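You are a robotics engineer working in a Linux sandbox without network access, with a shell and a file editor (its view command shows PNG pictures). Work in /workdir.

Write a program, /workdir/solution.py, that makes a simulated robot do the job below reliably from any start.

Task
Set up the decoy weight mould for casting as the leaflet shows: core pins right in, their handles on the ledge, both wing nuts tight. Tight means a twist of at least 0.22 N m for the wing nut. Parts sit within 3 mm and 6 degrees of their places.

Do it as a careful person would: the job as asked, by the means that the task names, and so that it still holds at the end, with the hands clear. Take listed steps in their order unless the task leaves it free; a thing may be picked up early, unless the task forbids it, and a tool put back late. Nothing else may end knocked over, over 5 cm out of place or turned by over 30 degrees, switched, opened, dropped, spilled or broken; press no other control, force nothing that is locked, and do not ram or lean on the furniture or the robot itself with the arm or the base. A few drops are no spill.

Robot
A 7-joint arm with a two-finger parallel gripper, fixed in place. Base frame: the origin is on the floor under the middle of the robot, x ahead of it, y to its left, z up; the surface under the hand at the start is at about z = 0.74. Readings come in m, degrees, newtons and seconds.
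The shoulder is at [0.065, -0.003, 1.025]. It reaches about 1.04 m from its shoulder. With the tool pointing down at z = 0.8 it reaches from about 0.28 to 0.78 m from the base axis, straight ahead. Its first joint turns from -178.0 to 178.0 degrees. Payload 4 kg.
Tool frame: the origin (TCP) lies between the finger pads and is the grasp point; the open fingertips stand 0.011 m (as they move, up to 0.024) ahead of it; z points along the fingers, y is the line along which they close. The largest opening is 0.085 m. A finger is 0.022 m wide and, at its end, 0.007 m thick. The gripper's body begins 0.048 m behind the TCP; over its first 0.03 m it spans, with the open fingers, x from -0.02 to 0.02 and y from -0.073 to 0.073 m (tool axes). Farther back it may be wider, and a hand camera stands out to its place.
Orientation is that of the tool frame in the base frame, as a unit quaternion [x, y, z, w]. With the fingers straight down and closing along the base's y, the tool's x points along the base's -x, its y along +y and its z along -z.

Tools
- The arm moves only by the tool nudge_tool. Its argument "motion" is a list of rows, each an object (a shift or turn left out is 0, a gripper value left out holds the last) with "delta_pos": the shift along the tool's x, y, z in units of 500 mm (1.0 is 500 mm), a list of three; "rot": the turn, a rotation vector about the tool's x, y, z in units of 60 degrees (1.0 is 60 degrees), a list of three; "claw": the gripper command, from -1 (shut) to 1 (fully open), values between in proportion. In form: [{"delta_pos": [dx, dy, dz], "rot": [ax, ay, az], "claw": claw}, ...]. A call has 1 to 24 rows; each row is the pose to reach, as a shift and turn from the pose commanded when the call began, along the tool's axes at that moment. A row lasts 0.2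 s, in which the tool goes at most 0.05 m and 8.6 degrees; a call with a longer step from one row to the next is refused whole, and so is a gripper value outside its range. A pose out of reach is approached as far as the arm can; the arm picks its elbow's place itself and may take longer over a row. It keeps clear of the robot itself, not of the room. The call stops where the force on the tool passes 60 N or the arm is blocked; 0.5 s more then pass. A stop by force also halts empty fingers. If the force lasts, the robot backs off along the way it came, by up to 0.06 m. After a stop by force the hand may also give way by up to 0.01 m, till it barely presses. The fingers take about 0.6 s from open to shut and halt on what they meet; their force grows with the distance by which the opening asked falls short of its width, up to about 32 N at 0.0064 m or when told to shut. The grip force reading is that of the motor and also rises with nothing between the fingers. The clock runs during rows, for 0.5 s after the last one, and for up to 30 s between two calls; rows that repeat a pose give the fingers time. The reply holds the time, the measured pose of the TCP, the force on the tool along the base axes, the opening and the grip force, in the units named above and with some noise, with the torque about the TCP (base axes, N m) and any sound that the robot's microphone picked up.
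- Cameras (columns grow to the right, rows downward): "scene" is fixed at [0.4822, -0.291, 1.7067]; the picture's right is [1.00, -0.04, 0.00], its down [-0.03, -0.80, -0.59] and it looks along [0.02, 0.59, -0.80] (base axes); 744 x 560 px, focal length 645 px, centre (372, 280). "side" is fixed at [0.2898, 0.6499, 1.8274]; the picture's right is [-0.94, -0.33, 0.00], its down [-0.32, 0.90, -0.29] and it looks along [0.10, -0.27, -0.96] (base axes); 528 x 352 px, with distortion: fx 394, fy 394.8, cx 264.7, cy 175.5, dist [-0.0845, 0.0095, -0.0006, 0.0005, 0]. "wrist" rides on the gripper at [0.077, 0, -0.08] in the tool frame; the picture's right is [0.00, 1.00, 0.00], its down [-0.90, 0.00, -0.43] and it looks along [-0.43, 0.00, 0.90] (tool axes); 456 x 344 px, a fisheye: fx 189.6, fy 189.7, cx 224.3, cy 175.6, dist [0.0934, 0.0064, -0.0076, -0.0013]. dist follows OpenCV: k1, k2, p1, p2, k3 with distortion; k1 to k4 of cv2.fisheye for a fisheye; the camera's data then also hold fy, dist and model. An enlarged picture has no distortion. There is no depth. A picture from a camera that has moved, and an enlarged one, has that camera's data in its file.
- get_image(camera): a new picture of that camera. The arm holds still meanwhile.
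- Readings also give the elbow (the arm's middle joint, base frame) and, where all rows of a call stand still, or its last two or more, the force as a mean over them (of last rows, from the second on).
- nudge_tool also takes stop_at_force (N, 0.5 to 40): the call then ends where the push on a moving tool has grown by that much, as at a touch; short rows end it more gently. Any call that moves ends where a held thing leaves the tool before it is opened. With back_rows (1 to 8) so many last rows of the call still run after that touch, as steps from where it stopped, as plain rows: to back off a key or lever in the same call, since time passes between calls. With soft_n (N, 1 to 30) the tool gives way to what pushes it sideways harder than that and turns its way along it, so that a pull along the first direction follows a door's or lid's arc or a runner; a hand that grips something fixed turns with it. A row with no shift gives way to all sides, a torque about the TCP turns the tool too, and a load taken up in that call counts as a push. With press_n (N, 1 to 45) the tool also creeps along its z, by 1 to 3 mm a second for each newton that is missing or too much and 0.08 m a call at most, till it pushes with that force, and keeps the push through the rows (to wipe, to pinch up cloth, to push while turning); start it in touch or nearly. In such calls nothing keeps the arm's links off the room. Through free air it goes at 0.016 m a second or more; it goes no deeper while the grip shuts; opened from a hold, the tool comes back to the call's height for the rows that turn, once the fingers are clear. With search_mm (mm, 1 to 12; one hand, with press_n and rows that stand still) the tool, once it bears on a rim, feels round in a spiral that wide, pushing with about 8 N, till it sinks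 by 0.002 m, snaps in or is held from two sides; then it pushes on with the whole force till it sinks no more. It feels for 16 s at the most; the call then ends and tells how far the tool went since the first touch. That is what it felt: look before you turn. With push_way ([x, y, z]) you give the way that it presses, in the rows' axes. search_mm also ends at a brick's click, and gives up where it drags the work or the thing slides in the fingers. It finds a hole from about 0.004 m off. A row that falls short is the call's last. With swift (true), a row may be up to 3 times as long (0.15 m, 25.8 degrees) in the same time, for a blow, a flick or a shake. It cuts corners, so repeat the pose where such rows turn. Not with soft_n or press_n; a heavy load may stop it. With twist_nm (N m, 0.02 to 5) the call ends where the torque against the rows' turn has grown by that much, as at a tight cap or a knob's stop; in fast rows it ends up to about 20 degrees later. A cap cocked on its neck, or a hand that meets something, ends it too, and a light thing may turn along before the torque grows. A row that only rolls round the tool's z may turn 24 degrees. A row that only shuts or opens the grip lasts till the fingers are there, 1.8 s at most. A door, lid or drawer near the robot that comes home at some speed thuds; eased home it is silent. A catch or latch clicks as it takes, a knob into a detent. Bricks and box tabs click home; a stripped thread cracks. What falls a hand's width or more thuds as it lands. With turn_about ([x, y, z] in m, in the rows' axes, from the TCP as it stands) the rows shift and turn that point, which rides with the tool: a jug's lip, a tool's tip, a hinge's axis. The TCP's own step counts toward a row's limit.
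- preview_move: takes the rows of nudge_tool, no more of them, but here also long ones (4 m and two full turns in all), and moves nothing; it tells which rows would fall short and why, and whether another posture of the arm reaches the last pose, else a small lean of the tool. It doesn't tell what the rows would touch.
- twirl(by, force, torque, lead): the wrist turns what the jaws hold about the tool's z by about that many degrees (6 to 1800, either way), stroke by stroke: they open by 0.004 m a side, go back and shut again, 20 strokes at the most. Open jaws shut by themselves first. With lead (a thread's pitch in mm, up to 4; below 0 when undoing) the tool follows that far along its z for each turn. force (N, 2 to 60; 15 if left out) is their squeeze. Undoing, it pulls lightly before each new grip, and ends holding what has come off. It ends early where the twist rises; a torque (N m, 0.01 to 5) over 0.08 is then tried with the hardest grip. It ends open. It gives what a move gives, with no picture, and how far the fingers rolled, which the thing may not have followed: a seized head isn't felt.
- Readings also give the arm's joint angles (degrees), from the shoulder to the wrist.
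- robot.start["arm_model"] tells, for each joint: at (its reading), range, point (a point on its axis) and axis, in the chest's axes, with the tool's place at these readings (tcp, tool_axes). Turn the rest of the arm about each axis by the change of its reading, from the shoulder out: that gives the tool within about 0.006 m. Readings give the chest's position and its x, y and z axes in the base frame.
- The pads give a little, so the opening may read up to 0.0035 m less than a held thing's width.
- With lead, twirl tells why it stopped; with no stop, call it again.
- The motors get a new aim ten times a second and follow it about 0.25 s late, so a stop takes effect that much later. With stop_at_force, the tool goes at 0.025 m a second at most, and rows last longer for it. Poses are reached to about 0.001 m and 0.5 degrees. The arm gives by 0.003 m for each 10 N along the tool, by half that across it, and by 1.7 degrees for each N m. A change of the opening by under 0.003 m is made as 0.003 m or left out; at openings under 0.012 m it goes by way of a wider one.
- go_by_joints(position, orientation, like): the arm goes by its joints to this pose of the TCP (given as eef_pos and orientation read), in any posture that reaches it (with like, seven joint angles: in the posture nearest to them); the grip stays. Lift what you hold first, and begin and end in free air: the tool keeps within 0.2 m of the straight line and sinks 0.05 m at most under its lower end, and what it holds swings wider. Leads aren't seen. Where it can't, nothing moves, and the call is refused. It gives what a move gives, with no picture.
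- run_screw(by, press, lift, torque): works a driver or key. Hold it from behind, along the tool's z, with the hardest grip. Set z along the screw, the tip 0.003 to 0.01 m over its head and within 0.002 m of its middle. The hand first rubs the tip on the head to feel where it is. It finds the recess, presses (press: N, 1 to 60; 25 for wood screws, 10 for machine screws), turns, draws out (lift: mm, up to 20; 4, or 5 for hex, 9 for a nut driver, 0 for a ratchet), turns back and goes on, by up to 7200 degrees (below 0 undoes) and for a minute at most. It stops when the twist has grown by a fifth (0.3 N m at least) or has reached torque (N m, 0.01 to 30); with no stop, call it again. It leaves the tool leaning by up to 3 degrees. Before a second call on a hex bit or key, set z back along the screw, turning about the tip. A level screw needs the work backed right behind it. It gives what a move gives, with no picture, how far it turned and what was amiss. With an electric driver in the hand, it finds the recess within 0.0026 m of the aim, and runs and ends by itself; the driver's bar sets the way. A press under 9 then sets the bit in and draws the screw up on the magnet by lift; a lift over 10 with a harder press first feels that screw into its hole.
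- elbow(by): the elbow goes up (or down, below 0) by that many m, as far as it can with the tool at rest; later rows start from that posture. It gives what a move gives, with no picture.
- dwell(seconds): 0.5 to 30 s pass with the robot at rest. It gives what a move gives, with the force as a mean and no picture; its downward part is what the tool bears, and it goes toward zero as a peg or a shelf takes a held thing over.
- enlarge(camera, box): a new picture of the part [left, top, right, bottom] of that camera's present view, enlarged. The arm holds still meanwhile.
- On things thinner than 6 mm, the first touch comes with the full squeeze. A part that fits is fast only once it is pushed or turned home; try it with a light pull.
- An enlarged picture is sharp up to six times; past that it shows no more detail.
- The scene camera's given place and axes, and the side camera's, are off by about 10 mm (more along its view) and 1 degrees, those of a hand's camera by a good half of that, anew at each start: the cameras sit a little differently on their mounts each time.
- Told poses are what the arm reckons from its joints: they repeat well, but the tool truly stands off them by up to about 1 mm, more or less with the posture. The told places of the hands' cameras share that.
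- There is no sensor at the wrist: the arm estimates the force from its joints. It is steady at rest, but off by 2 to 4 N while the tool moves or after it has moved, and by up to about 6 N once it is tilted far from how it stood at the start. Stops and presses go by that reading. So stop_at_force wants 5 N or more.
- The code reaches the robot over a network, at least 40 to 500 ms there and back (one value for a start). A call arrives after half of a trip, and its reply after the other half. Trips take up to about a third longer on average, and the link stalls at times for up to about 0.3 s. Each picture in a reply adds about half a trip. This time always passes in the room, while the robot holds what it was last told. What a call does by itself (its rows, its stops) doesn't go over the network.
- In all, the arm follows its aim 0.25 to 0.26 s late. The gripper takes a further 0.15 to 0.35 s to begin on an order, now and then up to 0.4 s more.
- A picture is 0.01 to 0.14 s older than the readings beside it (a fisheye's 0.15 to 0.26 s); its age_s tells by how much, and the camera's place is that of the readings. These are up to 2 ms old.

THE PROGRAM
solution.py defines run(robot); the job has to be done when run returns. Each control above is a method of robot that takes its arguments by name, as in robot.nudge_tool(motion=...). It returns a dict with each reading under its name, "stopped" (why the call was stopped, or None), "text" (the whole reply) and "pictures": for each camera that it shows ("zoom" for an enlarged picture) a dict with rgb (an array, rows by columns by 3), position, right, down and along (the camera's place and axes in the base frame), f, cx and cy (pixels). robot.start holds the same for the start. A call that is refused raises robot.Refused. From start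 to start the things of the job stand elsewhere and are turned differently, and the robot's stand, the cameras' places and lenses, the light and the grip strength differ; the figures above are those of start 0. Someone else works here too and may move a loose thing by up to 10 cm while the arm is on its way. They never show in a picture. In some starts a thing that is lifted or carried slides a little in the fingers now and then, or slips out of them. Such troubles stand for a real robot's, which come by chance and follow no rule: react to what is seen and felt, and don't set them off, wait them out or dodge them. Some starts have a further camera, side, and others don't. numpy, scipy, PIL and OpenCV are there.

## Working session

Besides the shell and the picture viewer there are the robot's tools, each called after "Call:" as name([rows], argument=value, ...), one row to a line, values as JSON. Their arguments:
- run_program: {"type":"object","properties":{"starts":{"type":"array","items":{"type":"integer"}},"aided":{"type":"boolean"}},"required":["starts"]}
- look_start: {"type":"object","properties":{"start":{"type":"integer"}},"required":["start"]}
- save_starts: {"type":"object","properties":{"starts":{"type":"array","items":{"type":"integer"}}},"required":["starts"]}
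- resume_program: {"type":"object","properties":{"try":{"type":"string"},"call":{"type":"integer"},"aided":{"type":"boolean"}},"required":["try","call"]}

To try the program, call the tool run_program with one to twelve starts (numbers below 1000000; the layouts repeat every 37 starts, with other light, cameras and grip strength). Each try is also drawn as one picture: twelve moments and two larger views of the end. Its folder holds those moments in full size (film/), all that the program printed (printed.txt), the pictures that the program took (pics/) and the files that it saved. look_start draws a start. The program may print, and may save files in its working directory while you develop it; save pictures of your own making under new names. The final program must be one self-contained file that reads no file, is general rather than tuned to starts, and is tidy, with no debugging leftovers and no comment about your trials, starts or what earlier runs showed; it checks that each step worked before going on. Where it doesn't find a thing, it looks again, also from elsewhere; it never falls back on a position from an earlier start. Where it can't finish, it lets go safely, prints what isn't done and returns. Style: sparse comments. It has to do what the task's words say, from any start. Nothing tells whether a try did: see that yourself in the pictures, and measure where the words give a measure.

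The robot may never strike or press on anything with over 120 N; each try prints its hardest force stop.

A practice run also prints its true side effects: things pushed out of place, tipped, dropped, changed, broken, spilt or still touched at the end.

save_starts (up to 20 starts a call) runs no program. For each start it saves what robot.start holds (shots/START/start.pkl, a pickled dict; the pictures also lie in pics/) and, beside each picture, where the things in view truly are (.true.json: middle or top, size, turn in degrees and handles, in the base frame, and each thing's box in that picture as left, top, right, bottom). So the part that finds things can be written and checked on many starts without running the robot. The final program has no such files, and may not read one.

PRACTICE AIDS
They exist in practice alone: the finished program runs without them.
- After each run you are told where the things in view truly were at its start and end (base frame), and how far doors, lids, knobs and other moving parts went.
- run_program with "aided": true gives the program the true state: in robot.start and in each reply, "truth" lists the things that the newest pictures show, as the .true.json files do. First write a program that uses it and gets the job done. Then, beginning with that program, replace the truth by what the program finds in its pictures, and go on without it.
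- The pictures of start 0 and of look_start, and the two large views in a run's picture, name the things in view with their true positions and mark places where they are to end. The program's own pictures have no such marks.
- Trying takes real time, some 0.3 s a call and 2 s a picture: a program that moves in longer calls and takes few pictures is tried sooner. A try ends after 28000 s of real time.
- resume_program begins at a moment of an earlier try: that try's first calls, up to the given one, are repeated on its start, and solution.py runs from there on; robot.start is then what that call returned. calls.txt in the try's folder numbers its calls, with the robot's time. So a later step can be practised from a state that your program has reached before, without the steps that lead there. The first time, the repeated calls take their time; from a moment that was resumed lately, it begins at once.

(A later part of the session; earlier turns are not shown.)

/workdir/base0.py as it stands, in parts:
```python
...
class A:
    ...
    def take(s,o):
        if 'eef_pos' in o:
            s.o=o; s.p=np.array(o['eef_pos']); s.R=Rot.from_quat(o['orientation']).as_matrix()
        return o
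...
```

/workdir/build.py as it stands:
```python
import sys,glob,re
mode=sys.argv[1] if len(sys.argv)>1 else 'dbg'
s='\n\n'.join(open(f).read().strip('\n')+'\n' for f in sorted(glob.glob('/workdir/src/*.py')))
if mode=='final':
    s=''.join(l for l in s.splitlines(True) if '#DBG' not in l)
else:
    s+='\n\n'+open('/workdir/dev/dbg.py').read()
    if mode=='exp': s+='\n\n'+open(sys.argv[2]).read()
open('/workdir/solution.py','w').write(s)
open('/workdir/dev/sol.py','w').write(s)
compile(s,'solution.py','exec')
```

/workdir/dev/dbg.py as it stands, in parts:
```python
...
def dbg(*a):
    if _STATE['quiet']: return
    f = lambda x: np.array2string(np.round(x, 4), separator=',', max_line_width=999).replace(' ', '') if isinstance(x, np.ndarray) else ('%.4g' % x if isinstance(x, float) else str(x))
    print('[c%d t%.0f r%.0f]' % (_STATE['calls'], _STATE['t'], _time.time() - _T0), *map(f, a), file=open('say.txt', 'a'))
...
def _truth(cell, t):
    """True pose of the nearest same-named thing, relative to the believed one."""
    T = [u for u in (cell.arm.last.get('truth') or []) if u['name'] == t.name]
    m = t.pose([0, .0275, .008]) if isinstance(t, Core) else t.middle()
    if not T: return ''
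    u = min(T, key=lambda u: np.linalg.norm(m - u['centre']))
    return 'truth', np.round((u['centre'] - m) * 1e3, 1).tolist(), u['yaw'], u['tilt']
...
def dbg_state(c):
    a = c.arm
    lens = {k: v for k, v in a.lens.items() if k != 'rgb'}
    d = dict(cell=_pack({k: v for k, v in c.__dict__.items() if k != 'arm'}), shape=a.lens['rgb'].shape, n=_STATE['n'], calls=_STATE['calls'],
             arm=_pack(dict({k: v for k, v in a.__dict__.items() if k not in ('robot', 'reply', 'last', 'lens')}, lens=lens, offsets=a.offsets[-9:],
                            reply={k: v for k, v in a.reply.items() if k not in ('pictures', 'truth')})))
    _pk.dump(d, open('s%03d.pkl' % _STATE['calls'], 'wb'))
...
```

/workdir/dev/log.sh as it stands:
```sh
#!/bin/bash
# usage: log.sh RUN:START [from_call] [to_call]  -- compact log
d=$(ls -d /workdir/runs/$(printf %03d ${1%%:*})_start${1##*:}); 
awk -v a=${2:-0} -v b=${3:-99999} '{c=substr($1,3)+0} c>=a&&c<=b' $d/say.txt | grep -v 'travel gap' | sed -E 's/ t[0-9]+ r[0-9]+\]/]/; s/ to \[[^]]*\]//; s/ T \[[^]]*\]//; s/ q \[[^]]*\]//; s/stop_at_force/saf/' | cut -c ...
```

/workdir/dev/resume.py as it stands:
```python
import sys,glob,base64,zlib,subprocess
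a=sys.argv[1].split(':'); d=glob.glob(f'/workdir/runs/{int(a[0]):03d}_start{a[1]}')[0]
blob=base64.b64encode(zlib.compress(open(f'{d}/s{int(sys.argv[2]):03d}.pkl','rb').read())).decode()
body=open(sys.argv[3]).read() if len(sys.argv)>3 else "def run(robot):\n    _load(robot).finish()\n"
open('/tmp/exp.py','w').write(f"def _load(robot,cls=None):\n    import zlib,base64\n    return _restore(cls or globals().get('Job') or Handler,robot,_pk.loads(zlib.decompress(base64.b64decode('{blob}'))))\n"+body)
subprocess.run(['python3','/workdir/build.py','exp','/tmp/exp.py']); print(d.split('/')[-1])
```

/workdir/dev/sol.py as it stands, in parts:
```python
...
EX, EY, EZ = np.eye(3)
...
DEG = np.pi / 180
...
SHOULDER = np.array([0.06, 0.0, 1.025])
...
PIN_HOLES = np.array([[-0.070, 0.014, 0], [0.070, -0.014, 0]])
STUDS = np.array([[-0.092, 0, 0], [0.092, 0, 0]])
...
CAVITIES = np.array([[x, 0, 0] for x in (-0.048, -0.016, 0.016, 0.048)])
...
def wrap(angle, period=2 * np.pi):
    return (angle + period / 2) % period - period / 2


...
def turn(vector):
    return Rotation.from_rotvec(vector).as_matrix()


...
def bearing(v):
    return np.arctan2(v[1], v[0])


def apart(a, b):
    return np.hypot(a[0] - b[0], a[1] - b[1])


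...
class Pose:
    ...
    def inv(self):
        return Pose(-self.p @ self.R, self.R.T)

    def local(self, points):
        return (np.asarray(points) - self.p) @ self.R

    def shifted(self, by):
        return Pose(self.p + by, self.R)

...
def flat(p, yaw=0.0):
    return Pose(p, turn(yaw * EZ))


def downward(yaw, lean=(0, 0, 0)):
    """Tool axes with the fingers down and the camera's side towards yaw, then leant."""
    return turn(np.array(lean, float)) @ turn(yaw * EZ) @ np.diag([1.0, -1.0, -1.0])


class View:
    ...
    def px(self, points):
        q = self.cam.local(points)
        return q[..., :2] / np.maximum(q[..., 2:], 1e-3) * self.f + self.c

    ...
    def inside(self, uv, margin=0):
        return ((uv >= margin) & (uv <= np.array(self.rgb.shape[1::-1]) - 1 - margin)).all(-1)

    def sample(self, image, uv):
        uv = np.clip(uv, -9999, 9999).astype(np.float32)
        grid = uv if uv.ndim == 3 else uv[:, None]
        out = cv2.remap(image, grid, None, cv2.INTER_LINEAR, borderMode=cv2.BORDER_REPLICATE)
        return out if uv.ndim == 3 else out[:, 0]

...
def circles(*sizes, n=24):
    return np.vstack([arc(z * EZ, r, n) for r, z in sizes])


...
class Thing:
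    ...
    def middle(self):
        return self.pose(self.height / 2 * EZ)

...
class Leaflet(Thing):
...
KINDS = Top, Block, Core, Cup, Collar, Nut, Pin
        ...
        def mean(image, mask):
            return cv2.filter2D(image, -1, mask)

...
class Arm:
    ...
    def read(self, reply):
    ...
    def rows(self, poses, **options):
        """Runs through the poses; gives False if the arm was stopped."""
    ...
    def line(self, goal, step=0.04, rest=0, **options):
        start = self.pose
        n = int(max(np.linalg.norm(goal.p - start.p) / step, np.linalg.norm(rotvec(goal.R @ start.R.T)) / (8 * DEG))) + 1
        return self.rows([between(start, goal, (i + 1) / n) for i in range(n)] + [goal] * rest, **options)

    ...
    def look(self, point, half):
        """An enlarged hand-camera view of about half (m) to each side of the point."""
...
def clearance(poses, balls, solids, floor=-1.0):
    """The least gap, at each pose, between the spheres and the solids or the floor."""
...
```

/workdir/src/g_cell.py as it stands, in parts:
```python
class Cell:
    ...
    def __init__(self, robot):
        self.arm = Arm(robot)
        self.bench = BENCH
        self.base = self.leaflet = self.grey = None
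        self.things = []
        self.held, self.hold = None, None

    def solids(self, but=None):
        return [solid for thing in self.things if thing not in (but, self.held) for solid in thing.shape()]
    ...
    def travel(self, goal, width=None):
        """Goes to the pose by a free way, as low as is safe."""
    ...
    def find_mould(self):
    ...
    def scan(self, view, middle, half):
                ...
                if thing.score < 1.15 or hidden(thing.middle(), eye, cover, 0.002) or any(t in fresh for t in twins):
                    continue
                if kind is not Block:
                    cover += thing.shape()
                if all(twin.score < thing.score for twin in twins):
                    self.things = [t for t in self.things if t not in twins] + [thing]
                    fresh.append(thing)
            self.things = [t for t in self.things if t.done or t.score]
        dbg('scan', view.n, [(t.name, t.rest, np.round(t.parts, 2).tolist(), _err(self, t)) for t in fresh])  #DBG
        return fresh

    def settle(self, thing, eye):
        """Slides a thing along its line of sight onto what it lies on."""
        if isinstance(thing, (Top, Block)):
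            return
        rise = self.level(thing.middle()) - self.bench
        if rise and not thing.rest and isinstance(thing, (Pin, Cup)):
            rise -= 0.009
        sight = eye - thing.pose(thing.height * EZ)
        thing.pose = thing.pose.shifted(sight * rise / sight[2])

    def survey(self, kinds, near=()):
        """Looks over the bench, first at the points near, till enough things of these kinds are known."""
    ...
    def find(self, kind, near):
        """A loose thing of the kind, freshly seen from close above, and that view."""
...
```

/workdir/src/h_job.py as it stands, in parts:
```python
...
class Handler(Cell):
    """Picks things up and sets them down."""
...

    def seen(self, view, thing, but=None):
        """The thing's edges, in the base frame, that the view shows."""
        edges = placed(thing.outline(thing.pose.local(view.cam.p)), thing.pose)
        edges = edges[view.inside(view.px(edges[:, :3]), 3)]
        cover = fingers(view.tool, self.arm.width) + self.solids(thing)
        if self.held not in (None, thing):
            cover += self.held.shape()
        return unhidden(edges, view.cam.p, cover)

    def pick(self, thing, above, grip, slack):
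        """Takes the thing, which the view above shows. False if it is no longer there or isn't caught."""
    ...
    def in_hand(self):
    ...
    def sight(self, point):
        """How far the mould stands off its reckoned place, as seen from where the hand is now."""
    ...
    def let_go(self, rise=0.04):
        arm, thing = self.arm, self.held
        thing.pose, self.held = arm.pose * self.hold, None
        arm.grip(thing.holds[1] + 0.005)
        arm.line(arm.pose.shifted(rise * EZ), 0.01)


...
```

Call:
run_program(starts=[5], aided=true)

```text
start 5: the program ran to its end; ended at 174 s after 121 calls; force stops 0; side effects: none; picture: runs/009_start5/film.png
truly, at the start (base frame, m): guide pin middle [0.315, 0.512, 0.76], turned -45.0 degrees; guide pin middle [0.373, 0.381, 0.756], turned -4.0 degrees; core pin middle [0.18, 0.447, 0.748], turned 144.0 degrees; pouring cup middle [0.138, 0.538, 0.755], turned -96.0 degrees; core pin middle [0.177, 0.377, 0.748], turned -44.0 degrees; pouring cup middle [0.616, 0.351, 0.755], turned -166.0 degrees; core pin middle [0.253, 0.328, 0.748], turned -42.0 degrees; pouring cup middle [0.33, 0.653, 0.755], turned 22.0 degrees; core pin middle [0.36, 0.167, 0.748], turned -126.0 degrees; pouring cup middle [0.316, 0.433, 0.755], turned -72.0 degrees; mould top middle [0.723, 0.036, 0.751], turned 152.0 degrees; brass collar middle [0.557, 0.088, 0.744], turned 22.0 degrees; brass collar middle [0.513, 0.143, 0.744], turned 16.0 degrees; wing nut middle [0.477, 0.025, 0.75], turned -122.0 degrees; wing nut middle [0.686, -0.085, 0.75], turned 174.0 degrees; pin block middle [0.366, 0.492, 0.746], turned -45.0 degrees
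truly, at the end (base frame, m): guide pin middle [0.577, 0.224, 0.766], turned -75.0 degrees; guide pin middle [0.498, 0.342, 0.766], turned -19.0 degrees; core pin middle [0.18, 0.447, 0.748], turned 144.0 degrees; pouring cup middle [0.138, 0.538, 0.755], turned -96.0 degrees; core pin middle [0.537, 0.26, 0.766], turned -45.0 degrees; pouring cup middle [0.616, 0.351, 0.755], turned -166.0 degrees; core pin middle [0.514, 0.283, 0.766], turned -45.0 degrees; pouring cup middle [0.33, 0.653, 0.755], turned 22.0 degrees; core pin middle [0.491, 0.305, 0.766], turned -45.0 degrees; pouring cup middle [0.316, 0.433, 0.755], turned -72.0 degrees; mould top middle [0.723, 0.036, 0.751], turned 152.0 degrees; brass collar middle [0.557, 0.088, 0.744], turned 22.0 degrees; brass collar middle [0.513, 0.143, 0.744], turned 16.0 degrees; wing nut middle [0.477, 0.025, 0.75], turned -122.0 degrees; wing nut middle [0.686, -0.085, 0.75], turned 174.0 degrees; pin block middle [0.366, 0.492, 0.746], turned -45.0 degrees
```

```bash
cd /workdir; W=150 dev/log.sh 9:5 11 | grep -E 'fix|sight|standoff|no plan' | head -20
python3 - <<'E'
s=open('/workdir/src/g_cell.py').read()
s=s.replace("""        self.held, self.hold = None, None
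""","""        self.held, self.hold = None, None
        self.spots = np.zeros((0, 3))
""")
s=s.replace("""        dbg('scan', view.n""","""        self.note_spots(view, maps['wood'], middle)
        dbg('scan', view.n""")
s=s.replace("""    def settle(self""",'''    def note_spots(self, view, wood, middle):
        """Keeps the points within easy reach where the view shows bare bench all round."""
        grid = np.array([[*(np.round(middle[:2] / 0.03) + ij) * 0.03, self.bench]
                         for ij in itertools.product(range(-5, 6), repeat=2)])
        uv = view.px(grid[:, None] + circles((0.012, 0), (0.03, 0), (0.05, 0), n=12)[:, :3])
        bare = (view.sample(wood, uv) * view.inside(uv)).mean(1) > 0.93
        self.spots = np.unique(np.vstack([self.spots] + [p for p in grid[bare] if 0.36 < apart(p, SHOULDER) < 0.67]), axis=0)

    def settle(self''')
open('/workdir/src/g_cell.py','w').write(s)
s=open('/workdir/src/h_job.py').read()
s=s.replace('''    def seen(self''','''    def stopover(self, thing):
        """A plan that brings the thing to a bare spot, upright if it can, where it is easier to take."""
        solids, here = self.solids(thing), thing.middle()
        gaps = clearance([Pose(p) for p in self.spots], np.array([[0, 0, 0.01, 0]]), solids)
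        costs = [apart(p, here) + apart(p, self.base.pose.p) - 4 * min(gap, 0.09) + abs(apart(p, SHOULDER) - 0.55)
                 for p, gap in zip(self.spots, gaps)]
        spots = []
        for i in np.argsort(costs):
            if all(apart(self.spots[i], other) > 0.08 for other in spots):
                spots.append(self.spots[i])
        for rest in (0, 1)[:1 + bool(thing.rest)]:
            for p in spots[:6]:
                out = bearing(p - SHOULDER) - thing.axis * np.pi / 2
                yaws = (-70, 70, -35, 35) if rest else range(0, 360, 15) if thing.round or thing.rest else (0, -40, 40, -80, 80)
                goals = [flat(p, out + yaw * DEG) * thing.rests[rest][0] for yaw in yaws]
                balls = np.vstack([solid.balls() for solid in thing.solids])
                goals = [goal for goal, gap in zip(goals, clearance(goals, balls, solids)) if gap > 0.015]
                plan = self.plan(thing, goals, 0.03) if goals else None
                if plan is not None:
                    return plan
        return None

    def seen(self''')
open('/workdir/src/h_job.py','w').write(s)
E
cat > dev/e3.py <<'E'
def run(robot):
    c=Handler(robot); c.find_mould(); arm=c.arm
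    c.survey([k for k in KINDS if k is not Block])
    M=c.base.pose
    spins=lambda p,step:[M*flat(p,a*DEG) for a in range(0,360,step)]
    jobs=[(Pin,spins(h-.016*EZ,15),.016) for h in PIN_HOLES]+[(Core,spins(h+[0,-.0447,-.008],360),.008) for h in CAVITIES]+[(Top,spins([0,0,0],180),.038)]+[(Collar,spins(s+.022*EZ,15),.016) for s in STUDS]+[(Cup,spins(h+.014*EZ,15),.008) for h in CAVITIES[1:3]]+[(Nut,spins(s+.030*EZ,15),.008) for s in STUDS[:1]]
    for kind,goals,entry in jobs:
        near=goals[0].p
        for attempt in range(5):
            t,view=c.find(kind,near); near=t.middle()
            plan=c.plan(t,goals,entry+.008)
            if plan is None:
                plan=c.stopover(t)
                if plan is None: dbg('no plan'); return
                if c.pick(t,view,*plan[:2]):
                    tool=plan[2]*c.hold.inv(); c.travel(tool.shifted(.02*EZ)); arm.line(tool.shifted(-.001*EZ),.003,stop_at_force=7); c.let_go(); near=t.middle()
                continue
            grip,slack,goal=plan
            if c.pick(t,view,grip,slack): break
        else: return
        tool=goal*c.hold.inv(); c.goal=goal
        c.travel(tool.shifted((entry+.006)*EZ))
        c.in_hand()
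        tool=tool.shifted(c.sight(goal.p))
        c.tool=tool; dbg_state(c)
        arm.line(tool.shifted((entry+.002)*EZ),.002,rest=1)
        arm.line(tool.shifted(-.001*EZ),.002,stop_at_force=7)
        dbg('down',np.round(goal.local((arm.pose*c.hold).p)*1e3,2))
        if kind is Nut: dbg_state(c); return
        c.let_go(); t.done=True
        v=arm.look(t.middle(),max(.035,1.9*t.size)); dbg('after',v.n,_truth(c,t)); dbg_state(c)
E
python3 build.py exp dev/e3.py
```

```text
[c13] fix 0.5909 [-1.5,-1.6,1.1,-11.3,3.1,-6.8,-22.3,17.1,0.3,0.1,-0.3,-82.6]
[c13] fix 0.5909 [-1.5,-2.1,2.1,-11.2,3.5,-7.4,-22.3,17.1,-0.8,0.1,-0.3,-81.9]
[c13] fix 0.6023 [-1.4,-1.6,1.1,-11.2,3.,-6.7,-22.3,17.1,0.3,0.1,-0.2,-82.8]
[c13] fix 0.6023 [-1.5,-3.1,4.2,-11.3,3.4,-7.4,-22.3,17.1,-3.1,0.1,-0.3,-81.9]
[c13] fix 0.6023 [-1.4,-1.5,1.2,-10.7,3.1,-7.1,-22.3,17.1,0.2,0.1,-0.3,-82.4]
[c33] standoff 15 guide pin snap [0.03,-0.22,0.] 0.607 both [0.03,-0.21,0.01,0.,0.,0.] 0.5241 ('truth', [0.0, -0.2, -0.3], -4.0, 0)
[c42] sight 19 [0.03,0.01,-0.02,0.24,-0.03,0.31] 0.7975
[c51] standoff 22 guide pin snap [0.03,-0.3,0.] 0.6016 both [0.11,-0.08,0.33,0.,0.,0.] 0.4923 ('truth', [-0.1, 0.5, 0.2], -45.0, 0)
[c60] sight 26 [-0.71,-0.32,-0.06,-0.18,-1.12,0.59] 0.7737
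[c69] standoff 29 core pin snap [-0.17,-0.56,0.] 0.625 both [-0.26,-0.49,-0.21,0.,0.,-0.62] 0.4463 ('truth', [-0.1, 0.2, -0.3], -126.0, 0)
[c78] sight 33 [-0.08,0.42,0.06,0.14,-0.21,0.95] 0.7105
[c87] standoff 36 core pin snap [-0.14,0.14,0.] 0.737 both [-0.11,0.13,0.06,0.,0.,-0.06] 0.7029 ('truth', [-0.4, 0.3, -0.3], -42.0, 0)
[c96] sight 40 [-0.01,0.13,-0.39,0.24,-0.26,1.6] 0.749
[c105] standoff 43 core pin snap [-0.04,-0.35,0.] 0.6983 both [0.02,-0.28,0.17,0.,0.,-9.49] 0.4826 ('truth', [-0.1, -0.4, -0.3], -44.0, 0)
[c114] sight 47 [-0.52,-0.02,-0.63,0.7,-0.11,1.41] 0.6793
[c121] no plan
```

Call:
run_program(starts=[5], aided=true)

```text
start 5: the program ran to its end; ended at 323 s after 243 calls; force stops 0; side effects: mould nut0 is still touched; picture: runs/010_start5/film.png
truly, at the start (base frame, m): guide pin middle [0.315, 0.512, 0.76], turned -45.0 degrees; guide pin middle [0.373, 0.381, 0.756], turned -4.0 degrees; core pin middle [0.18, 0.447, 0.748], turned 144.0 degrees; pouring cup middle [0.138, 0.538, 0.755], turned -96.0 degrees; core pin middle [0.177, 0.377, 0.748], turned -44.0 degrees; pouring cup middle [0.616, 0.351, 0.755], turned -166.0 degrees; core pin middle [0.253, 0.328, 0.748], turned -42.0 degrees; pouring cup middle [0.33, 0.653, 0.755], turned 22.0 degrees; core pin middle [0.36, 0.167, 0.748], turned -126.0 degrees; pouring cup middle [0.316, 0.433, 0.755], turned -72.0 degrees; mould top middle [0.723, 0.036, 0.751], turned 152.0 degrees; brass collar middle [0.557, 0.088, 0.744], turned 22.0 degrees; brass collar middle [0.513, 0.143, 0.744], turned 16.0 degrees; wing nut middle [0.477, 0.025, 0.75], turned -122.0 degrees; wing nut middle [0.686, -0.085, 0.75], turned 174.0 degrees; pin block middle [0.366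, 0.492, 0.746], turned -45.0 degrees
truly, at the end (base frame, m): guide pin middle [0.577, 0.224, 0.766], turned -74.0 degrees; guide pin middle [0.497, 0.343, 0.766], turned -18.0 degrees; core pin middle [0.56, 0.237, 0.766], turned -45.0 degrees; pouring cup middle [0.138, 0.538, 0.755], turned -96.0 degrees; core pin middle [0.537, 0.259, 0.766], turned -45.0 degrees; pouring cup middle [0.526, 0.294, 0.794], turned -171.0 degrees; core pin middle [0.514, 0.282, 0.766], turned -45.0 degrees; pouring cup middle [0.33, 0.653, 0.755], turned 22.0 degrees; core pin middle [0.491, 0.305, 0.766], turned -45.0 degrees; pouring cup middle [0.549, 0.272, 0.794], turned -161.0 degrees; mould top middle [0.537, 0.283, 0.777], turned 136.0 degrees; brass collar middle [0.603, 0.218, 0.792], turned 68.0 degrees; brass collar middle [0.473, 0.348, 0.792], turned 47.0 degrees; wing nut middle [0.472, 0.348, 0.813], turned -135.0 degrees; wing nut middle [0.686, -0.085, 0.75], turned 174.0 degrees; pin block middle [0.366, 0.492, 0.746], turned -45.0 degrees
```

```bash
cd /workdir; W=150 dev/log.sh 10:5 120 | grep -E 'plan|down|sight|in hand' | sed 's/(.truth.,//' | tail -42; cat > dev/e4.py <<'E'
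def run(robot):
    c=_load(robot); arm=c.arm; t=c.held
    def tell(tag):
        v=arm.look(c.goal.p+.012*EZ,.035); T=[u for u in arm.last['truth'] if u['name']=='wing nut']; u=min(T,key=lambda u:apart(u['centre'],c.goal.p))
        dbg(tag,v.n,'tool z',round((arm.pose.p-c.tool.p)[2]*1e3,2),'nut',u['centre'],u['yaw'],u['tilt'])
    def roll(a,sink=0,**o):
        n=int(abs(a)/22.6)+1; p=arm.pose
        return arm.rows([Pose(p.p-sink*(i+1)/n*EZ,p.R@turn(a*(i+1)/n*DEG*EZ)) for i in range(n)],**o)
    tell('start')
    for k in range(3):
        roll(60,press_n=6); tell('turned')
    for k in range(3):
        arm.grip(.052); tell('open'); roll(-180); arm.grip(0); tell('shut'); roll(180,.0006,twist_nm=.3); tell('turned')
    dbg_state(c)
E
python3 dev/resume.py 10:5 243 dev/e4.py
```

```text
[c121] plan core pin lean -18 slack 0.018 cost 2.292
[c127] in hand 51 core pin [0.35,0.01,0.04] [-0.1,0.5,-0.5] 0.76  [-0.4, 0.4, -0.1], 145.0, 0)
[c129] in hand 52 core pin [0.36,0.05,-0.13] [-0.1,0.4,-0.5] 0.7505  [-0.2, 1.0, -0.3], 145.0, 0)
[c132] in hand 53 core pin [0.45,0.12,0.25] [-0.,0.5,-0.4] 0.6986  [0.1, 1.0, -0.2], -44.0, 0)
[c133] sight 54 [-0.29,-0.03,-0.91,1.38,-0.37,2.2] 0.6564
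[c135] down [0.26,0.4,0.33]
[c140] plan mould top lean 0 slack 0.018 cost 1.275
[c146] in hand 58 mould top [-0.82,-0.09,0.18] [0.,0.1,-0.4] 0.8228  [-0.7, 1.1, 0.0], 152.0, 0)
[c148] in hand 59 mould top [-0.88,-0.04,0.36] [0.,0.2,-0.4] 0.8101  [-0.6, 1.3, -0.5], 152.0, 0)
[c150] in hand 60 mould top [-0.99,0.11,0.45] [0.,0.1,-0.4] 0.8101  [-0.4, 0.6, -0.1], 136.0, 0)
[c151] sight 61 [-0.14,-0.09,-0.57,0.13,0.02,0.25] 0.4011
[c153] down [-0.73,-0.04,0.12]
[c158] plan brass collar lean 0 slack 0.018 cost 1.792
[c164] in hand 65 brass collar [-0.94,0.07,0.88] [0.1,0.3,0.] 0.4805  [0.1, 0.6, 0.2], 16.0, 0)
[c166] in hand 66 brass collar [-0.27,0.05,0.18] [0.1,-2.2,0.] 0.4805  [-0.4, 0.3, 0.1], 16.0, 0)
[c168] in hand 67 brass collar [-0.42,0.02,0.33] [-0.1,-0.,-0.] 0.4524  [0.4, 1.0, 0.8], 46.0, 0)
[c169] sight 68 [0.19,0.29,-0.16,0.52,0.6,2.73] 0.688
[c171] down [0.99,0.15,-0.26]
[c176] plan brass collar lean 4 slack 0.018 cost 3.531
[c182] in hand 72 brass collar [-0.53,0.15,0.49] [-0.,0.1,-0.] 0.5  [0.3, 1.0, 0.6], 22.0, 0)
[c184] in hand 73 brass collar [-0.17,0.29,-0.43] [0.1,-1.8,0.] 0.5558  [0.5, 0.4, 0.6], 22.0, 0)
[c186] in hand 74 brass collar [0.19,-0.04,-0.5] [-0.,2.8,-0.] 0.5225  [0.0, 1.2, 0.7], 68.0, 0)
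[c187] sight 75 [-0.25,-0.68,-0.28,1.07,0.03,1.12] 0.5693
[c189] down [-0.93,-0.1,-0.63]
[c194] plan pouring cup lean 0 slack 0.018 cost 0.328
[c200] in hand 79 pouring cup [-0.62,-0.05,0.61] [-0.,-0.,-0.] 0.5917  [-0.4, 1.1, -0.5], -166.0, 0)
[c202] in hand 80 pouring cup [-0.61,0.02,0.79] [-0.1,-0.,-0.] 0.6316  [-0.1, 0.5, -0.6], -166.0, 0)
[c204] in hand 81 pouring cup [0.13,0.33,0.93] [-0.2,0.3,-0.] 0.6149  [-0.3, 0.9, -1.0], -165.0, 0)
[c205] sight 82 [-0.09,-0.08,-0.2,0.85,0.49,3.35] 0.6243
[c207] down [0.1,-1.17,0.22]
[c212] plan pouring cup lean 0 slack 0.018 cost 0.5638
[c218] in hand 86 pouring cup [-0.44,-0.1,0.04] [0.5,0.,0.] 0.5949  [-0.1, 0.2, 0.2], -72.0, 1)
[c220] in hand 87 pouring cup [-0.23,0.04,0.47] [0.6,0.1,0.] 0.6321  [0.0, 1.0, 0.0], -72.0, 1)
[c222] in hand 88 pouring cup [-0.33,-0.11,0.04] [0.6,0.,0.] 0.5567  [-0.3, 0.2, 0.0], -161.0, 1)
[c223] sight 89 [-0.19,0.33,-0.33,-0.5,0.02,3.48] 0.5193
[c225] down [0.13,-0.15,-0.69]
[c230] plan wing nut lean 0 slack 0.018 cost 1.395
[c236] in hand 93 wing nut [-0.48,0.18,0.84] [-0.3,-0.1,0.] 0.6047  [-0.8, 1.0, -0.7], -122.0, 0)
[c238] in hand 94 wing nut [-0.46,-0.01,0.41] [-0.3,-0.2,0.1] 0.5889  [-0.2, 0.4, 0.0], -122.0, 0)
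[c240] in hand 95 wing nut [-0.51,-0.1,0.69] [0.2,0.1,-0.6] 0.5361  [-0.4, 0.2, -1.0], -135.0, 0)
[c241] sight 96 [0.12,0.12,0.19,2.05,0.52,0.95] 0.612
[c243] down [0.92,0.23,8.64]
010_start5
```

Call:
resume_program(try="010_start5", call=243, aided=true)

```text
start 5: the program ran to its end; ended at 359 s after 28 calls; force stops 0; side effects: mould nut0 is still touched; picture: runs/011_start5/film.png
truly, at the start (base frame, m): guide pin middle [0.315, 0.512, 0.76], turned -45.0 degrees; guide pin middle [0.373, 0.381, 0.756], turned -4.0 degrees; core pin middle [0.18, 0.447, 0.748], turned 144.0 degrees; pouring cup middle [0.138, 0.538, 0.755], turned -96.0 degrees; core pin middle [0.177, 0.377, 0.748], turned -44.0 degrees; pouring cup middle [0.616, 0.351, 0.755], turned -166.0 degrees; core pin middle [0.253, 0.328, 0.748], turned -42.0 degrees; pouring cup middle [0.33, 0.653, 0.755], turned 22.0 degrees; core pin middle [0.36, 0.167, 0.748], turned -126.0 degrees; pouring cup middle [0.316, 0.433, 0.755], turned -72.0 degrees; mould top middle [0.723, 0.036, 0.751], turned 152.0 degrees; brass collar middle [0.557, 0.088, 0.744], turned 22.0 degrees; brass collar middle [0.513, 0.143, 0.744], turned 16.0 degrees; wing nut middle [0.477, 0.025, 0.75], turned -122.0 degrees; wing nut middle [0.686, -0.085, 0.75], turned 174.0 degrees; pin block middle [0.366, 0.492, 0.746], turned -45.0 degrees
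truly, at the end (base frame, m): guide pin middle [0.577, 0.224, 0.766], turned -74.0 degrees; guide pin middle [0.497, 0.343, 0.766], turned -18.0 degrees; core pin middle [0.56, 0.237, 0.766], turned -45.0 degrees; pouring cup middle [0.138, 0.538, 0.755], turned -96.0 degrees; core pin middle [0.537, 0.259, 0.766], turned -45.0 degrees; pouring cup middle [0.526, 0.294, 0.794], turned -171.0 degrees; core pin middle [0.514, 0.282, 0.766], turned -45.0 degrees; pouring cup middle [0.33, 0.653, 0.755], turned 22.0 degrees; core pin middle [0.491, 0.305, 0.766], turned -45.0 degrees; pouring cup middle [0.549, 0.272, 0.794], turned -161.0 degrees; mould top middle [0.537, 0.283, 0.777], turned 136.0 degrees; brass collar middle [0.603, 0.218, 0.792], turned 68.0 degrees; brass collar middle [0.473, 0.348, 0.792], turned 47.0 degrees; wing nut middle [0.472, 0.348, 0.811], turned -136.0 degrees; wing nut middle [0.686, -0.085, 0.75], turned 174.0 degrees; pin block middle [0.366, 0.492, 0.746], turned -45.0 degrees
```

```bash
cd /workdir; sed -E 's/ t[0-9]+ r[0-9]+\]/]/; s/ to \[[^]]*\]//' runs/011_start5/say.txt | cut -c1-230; python3 dev/tools.py 11:5 7 97-109
```

```text
[c244] start 97 tool z 8.3 nut [0.472, 0.348, 0.813] -135 0
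[c245] rows 3 {'press_n': 6} err [-0.3,-0.6,-0.2] [0.1,-0.5,0.1] F [-2.2,0.,5.] T [-0.15,-0.11,0.16] w 0.0161 q [14,84,53,-45]  
[c246] turned 98 tool z 8.33 nut [0.472, 0.348, 0.813] 165 0
[c247] rows 3 {'press_n': 6} err [-0.2,-0.4,-0.5] [0.1,0.2,0.3] F [-2.2,-3.6,7.2] T [0.21,0.28,0.17] w 0.0161 q [29,85,56,-95]  
[c248] turned 99 tool z 7.69 nut [0.472, 0.348, 0.813] 105 0
[c249] rows 3 {'press_n': 6} err [-0.3,-0.2,0.] [-0.2,0.1,-0.3] F [-5.7,0.8,5.2] T [-0.39,-0.22,0.22] w 0.0161 q [44,85,61,-147]  
[c250] turned 100 tool z 7.38 nut [0.472, 0.348, 0.813] 45 0
[c251] rows 3  err [-0.1,-0.2,0.3] [0.,-0.1,0.] F [-2.72,2.24,1.23] T [-0.31,-0.26,0.19] w 0.0517 q [44,85,61,-147]  
[c252] open 101 tool z 7.42 nut [0.472, 0.348, 0.813] 45 0
[c253] rows 8  err [0.7,0.4,-2.] [0.,-0.3,0.2] F [-2.2,0.7,-1.3] T [-0.06,-0.17,0.18] w 0.0517 q [-56,83,66,-30]  
[c254] rows 3  err [-0.3,0.1,-0.2] [0.,0.,0.] F [-2.21,0.85,-1.25] T [-0.08,-0.18,0.16] w 0.0165 q [-55,83,66,-30]  
[c255] shut 102 tool z 5.39 nut [0.472, 0.348, 0.813] 45 0
[c256] rows 8 {'twist_nm': 0.3} err [-1.1,-0.6,-0.6] [-0.,-0.,-0.6] F [-3.6,-2.3,1.6] T [-0.21,0.04,0.11] w 0.0165 q [73,86,77,-132]  
[c257] turned 103 tool z 4.48 nut [0.472, 0.348, 0.812] -135 0
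[c258] rows 3  err [-0.4,-0.1,-0.2] [0.,0.,0.1] F [-1.33,1.77,-0.21] T [-0.42,-0.09,0.18] w 0.0524 q [73,86,77,-132]  
[c259] open 104 tool z 4.48 nut [0.472, 0.348, 0.812] -135 0
[c260] rows 8  err [1.4,0.2,0.1] [0.2,0.1,0.4] F [-0.9,0.4,1.3] T [-0.03,0.04,0.1] w 0.0524 q [-55,82,66,-29]  
[c261] rows 3  err [-0.4,0.4,-0.2] [-0.1,-0.,-0.4] F [-0.51,0.73,1.06] T [0.05,0.24,0.15] w 0.0167 q [-55,83,66,-30]  
[c262] shut 105 tool z 4.39 nut [0.472, 0.348, 0.812] -135 0
[c263] rows 8 {'twist_nm': 0.3} err [-1.1,-0.7,-0.2] [-0.1,-0.1,-0.1] F [-0.9,-5.,1.7] T [-0.2,0.35,0.08] w 0.0165 q [73,86,77,-132]  
[c264] turned 106 tool z 3.35 nut [0.472, 0.348, 0.811] 45 0
[c265] rows 3  err [-0.1,0.,0.2] [-0.1,-0.1,-0.3] F [-0.02,-0.95,-0.21] T [0.05,0.13,0.11] w 0.0524 q [73,86,77,-132]  
[c266] open 107 tool z 3.45 nut [0.472, 0.348, 0.811] 44 0
[c267] rows 8  err [2.1,1.,0.5] [-0.1,-0.4,1.] F [-1.1,0.4,1.] T [-0.1,0.07,0.26] w 0.0524 q [-55,83,66,-30]  
[c268] rows 3  err [-1.,0.,-0.1] [0.1,0.1,-0.3] F [-1.61,2.24,0.07] T [-0.21,0.2,0.15] w 0.0165 q [-55,83,66,-30]  
[c269] shut 108 tool z 3.78 nut [0.472, 0.348, 0.811] 44 0
[c270] rows 8 {'twist_nm': 0.3} err [-1.,-0.6,-0.1] [0.2,0.1,-0.5] F [-2.8,-5.4,1.2] T [-0.07,0.06,0.11] w 0.0165 q [73,86,77,-132]  
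[c271] turned 109 tool z 2.8 nut [0.472, 0.348, 0.811] -136 0
```

View /workdir/m1.png

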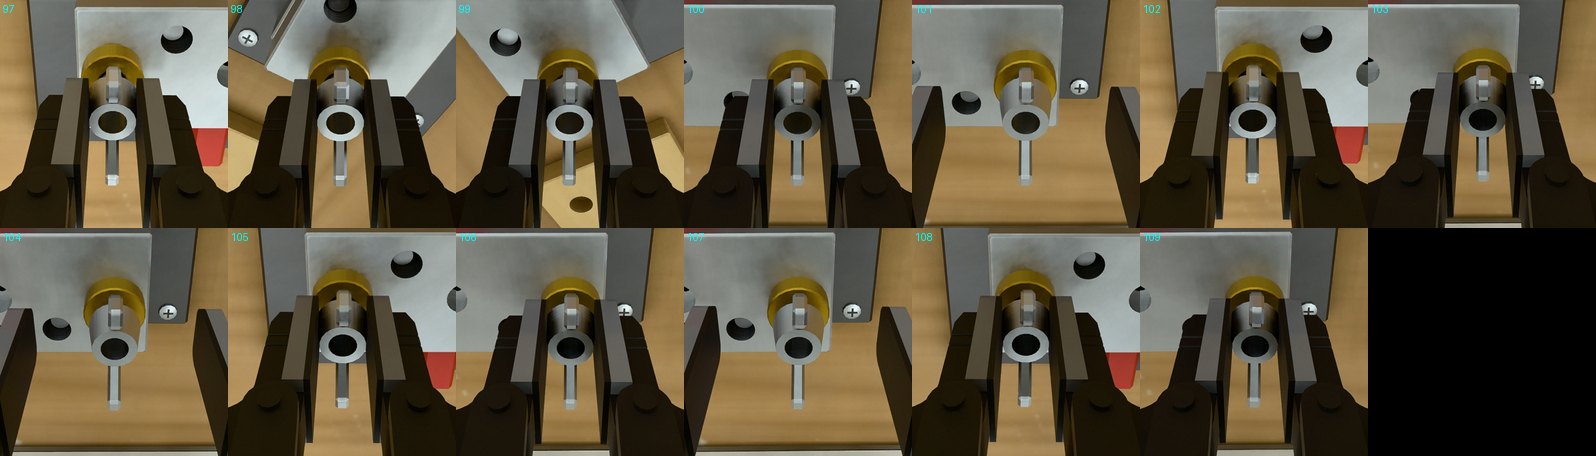

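```bash
cd /workdir; cat > dev/e4.py <<'E'
def run(robot):
    c=_load(robot); arm=c.arm; t=c.held
    def tell(tag):
        v=arm.look(c.goal.p+.012*EZ,.035); T=[u for u in arm.last['truth'] if u['name']=='wing nut']; u=min(T,key=lambda u:apart(u['centre'],c.goal.p))
        dbg(tag,v.n,'tool z',round((arm.pose.p-c.tool.p)[2]*1e3,2),'nut',u['centre'],u['yaw'],u['tilt'])
    out=bearing(c.goal.p-SHOULDER); yaw0=bearing(c.tool.R[:,0]); yaw0=out+np.pi/2+wrap(yaw0-out-np.pi/2,np.pi)
    at=lambda a,h:Pose([*c.goal.p[:2],c.tool.p[2]+h],downward(yaw0-a*DEG))
    h=.0055
    arm.grip(.052); cur=-wrap(bearing(arm.pose.R[:,0])-out)/DEG+wrap(yaw0-out)/DEG
    dbg('cur',cur)
    for k in range(12):
        n=int(abs(cur)/22.6)+1
        arm.rows([at(cur*(1-(i+1)/n),h) for i in range(n)]+[at(0,h)]); arm.grip(0)
        ok=arm.rows([at(a,h-.000625*a/180) for a in np.arange(1,19)*10],twist_nm=.2); h-=.000625; cur=180
        if not ok: break
        arm.grip(.052)
    tell('stop'); dbg_state(c)
    for k in range(14):
        p=arm.pose; arm.rows([Pose(p.p,p.R@turn(a*DEG*EZ)) for a in (1.5,3,3,3)])
        dbg('yaw',bearing(arm.pose.R[:,0])/DEG)
        if k%4==3: tell('more')
    arm.grip(.052); tell('open')
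E
python3 dev/resume.py 11:5 271 dev/e4.py
```

```text
011_start5
```

Call:
resume_program(try="011_start5", call=28, aided=true)

```text
start 5: the program crashed; ended at 58 s after 2 calls; force stops 0; side effects: none; picture: runs/012_start5/film.png
truly, at the start (base frame, m): guide pin middle [0.315, 0.512, 0.76], turned -45.0 degrees; guide pin middle [0.373, 0.381, 0.756], turned -4.0 degrees; core pin middle [0.18, 0.447, 0.748], turned 144.0 degrees; pouring cup middle [0.138, 0.538, 0.755], turned -96.0 degrees; core pin middle [0.177, 0.377, 0.748], turned -44.0 degrees; pouring cup middle [0.616, 0.351, 0.755], turned -166.0 degrees; core pin middle [0.253, 0.328, 0.748], turned -42.0 degrees; pouring cup middle [0.33, 0.653, 0.755], turned 22.0 degrees; core pin middle [0.36, 0.167, 0.748], turned -126.0 degrees; pouring cup middle [0.316, 0.433, 0.755], turned -72.0 degrees; mould top middle [0.723, 0.036, 0.751], turned 152.0 degrees; brass collar middle [0.557, 0.088, 0.744], turned 22.0 degrees; brass collar middle [0.513, 0.143, 0.744], turned 16.0 degrees; wing nut middle [0.477, 0.025, 0.75], turned -122.0 degrees; wing nut middle [0.686, -0.085, 0.75], turned 174.0 degrees; pin block middle [0.366, 0.492, 0.746], turned -45.0 degrees
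truly, at the end (base frame, m): guide pin middle [0.315, 0.512, 0.76], turned -45.0 degrees; guide pin middle [0.373, 0.381, 0.756], turned -4.0 degrees; core pin middle [0.18, 0.447, 0.748], turned 144.0 degrees; pouring cup middle [0.138, 0.538, 0.755], turned -96.0 degrees; core pin middle [0.177, 0.377, 0.748], turned -44.0 degrees; pouring cup middle [0.616, 0.351, 0.755], turned -166.0 degrees; core pin middle [0.253, 0.328, 0.748], turned -42.0 degrees; pouring cup middle [0.33, 0.653, 0.755], turned 22.0 degrees; core pin middle [0.36, 0.167, 0.748], turned -126.0 degrees; pouring cup middle [0.316, 0.433, 0.755], turned -72.0 degrees; mould top middle [0.723, 0.036, 0.751], turned 152.0 degrees; brass collar middle [0.557, 0.088, 0.744], turned 22.0 degrees; brass collar middle [0.513, 0.143, 0.744], turned 16.0 degrees; wing nut middle [0.477, 0.025, 0.75], turned -122.0 degrees; wing nut middle [0.686, -0.085, 0.75], turned 174.0 degrees; pin block middle [0.366, 0.492, 0.746], turned -45.0 degrees
Traceback (most recent call last):
  File "solution.py", line 1269, in run
    arm.rows([at(cur*(1-(i+1)/n),h) for i in range(n)]+[at(0,h)]); arm.grip(0)
    ~~~~~~~~^^^^^^^^^^^^^^^^^^^^^^^^^^^^^^^^^^^^^^^^^^^^^^^^^^^^^
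  File "solution.py", line 661, in rows
    self.read(self.call('nudge_tool', motion=motion, **options))
              ~~~~~~~~~^^^^^^^^^^^^^^^^^^^^^^^^^^^^^^^^^^^^^^^^
  File "solution.py", line 651, in call
    self.last = getattr(self.robot, name)(**arguments); return self.last  #DBG
                ~~~~~~~~~~~~~~~~~~~~~~~~~^^^^^^^^^^^^^
Refused: row 1 steps farther than a row can; nothing moved
```

Call:
resume_program(try="011_start5", call=271, aided=true)

```text
start 5: the program crashed; ended at 361 s after 2 calls; force stops 0; side effects: none; picture: runs/013_start5/film.png
truly, at the start (base frame, m): guide pin middle [0.315, 0.512, 0.76], turned -45.0 degrees; guide pin middle [0.373, 0.381, 0.756], turned -4.0 degrees; core pin middle [0.18, 0.447, 0.748], turned 144.0 degrees; pouring cup middle [0.138, 0.538, 0.755], turned -96.0 degrees; core pin middle [0.177, 0.377, 0.748], turned -44.0 degrees; pouring cup middle [0.616, 0.351, 0.755], turned -166.0 degrees; core pin middle [0.253, 0.328, 0.748], turned -42.0 degrees; pouring cup middle [0.33, 0.653, 0.755], turned 22.0 degrees; core pin middle [0.36, 0.167, 0.748], turned -126.0 degrees; pouring cup middle [0.316, 0.433, 0.755], turned -72.0 degrees; mould top middle [0.723, 0.036, 0.751], turned 152.0 degrees; brass collar middle [0.557, 0.088, 0.744], turned 22.0 degrees; brass collar middle [0.513, 0.143, 0.744], turned 16.0 degrees; wing nut middle [0.477, 0.025, 0.75], turned -122.0 degrees; wing nut middle [0.686, -0.085, 0.75], turned 174.0 degrees; pin block middle [0.366, 0.492, 0.746], turned -45.0 degrees
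truly, at the end (base frame, m): core pin middle [0.56, 0.237, 0.766], turned -45.0 degrees; pouring cup middle [0.138, 0.538, 0.755], turned -96.0 degrees; core pin middle [0.537, 0.259, 0.766], turned -45.0 degrees; pouring cup middle [0.526, 0.294, 0.794], turned -171.0 degrees; core pin middle [0.514, 0.282, 0.766], turned -45.0 degrees; pouring cup middle [0.33, 0.653, 0.755], turned 22.0 degrees; core pin middle [0.491, 0.305, 0.766], turned -45.0 degrees; pouring cup middle [0.549, 0.272, 0.794], turned -161.0 degrees; mould top middle [0.537, 0.283, 0.777], turned 136.0 degrees; brass collar middle [0.603, 0.218, 0.792], turned 68.0 degrees; brass collar middle [0.473, 0.348, 0.792], turned 47.0 degrees; wing nut middle [0.472, 0.348, 0.811], turned -137.0 degrees; wing nut middle [0.686, -0.085, 0.75], turned 174.0 degrees; pin block middle [0.366, 0.492, 0.746], turned -45.0 degrees; decoy weight mould leaflet middle [0.679, 0.483, 0.873], turned -44.0 degrees
Traceback (most recent call last):
  File "solution.py", line 1269, in run
    arm.rows([at(cur*(1-(i+1)/n),h) for i in range(n)]+[at(0,h)]); arm.grip(0)
    ~~~~~~~~^^^^^^^^^^^^^^^^^^^^^^^^^^^^^^^^^^^^^^^^^^^^^^^^^^^^^
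  File "solution.py", line 661, in rows
    self.read(self.call('nudge_tool', motion=motion, **options))
              ~~~~~~~~~^^^^^^^^^^^^^^^^^^^^^^^^^^^^^^^^^^^^^^^^
  File "solution.py", line 651, in call
    self.last = getattr(self.robot, name)(**arguments); return self.last  #DBG
                ~~~~~~~~~~~~~~~~~~~~~~~~~^^^^^^^^^^^^^
Refused: row 1 steps farther than a row can; nothing moved
```

```bash
cd /workdir; sed -E 's/ t[0-9]+ r[0-9]+\]/]/; s/ to \[[^]]*\]//' runs/013_start5/say.txt | grep -v 'rows 3 ' | cut -c1-260; python3 - <<'E'
import glob,subprocess
n=sorted(int(f[-7:-4]) for f in glob.glob('/workdir/runs/013_start5/v*.pkl'))
subprocess.run(f'python3 dev/tools.py 13:5 6 {n[0]}-{n[-1]}',shell=True)
E
```

```text
[c272] cur 180.7Traceback (most recent call last):
  File "<stdin>", line 3, in <module>
IndexError: list index out of range
```

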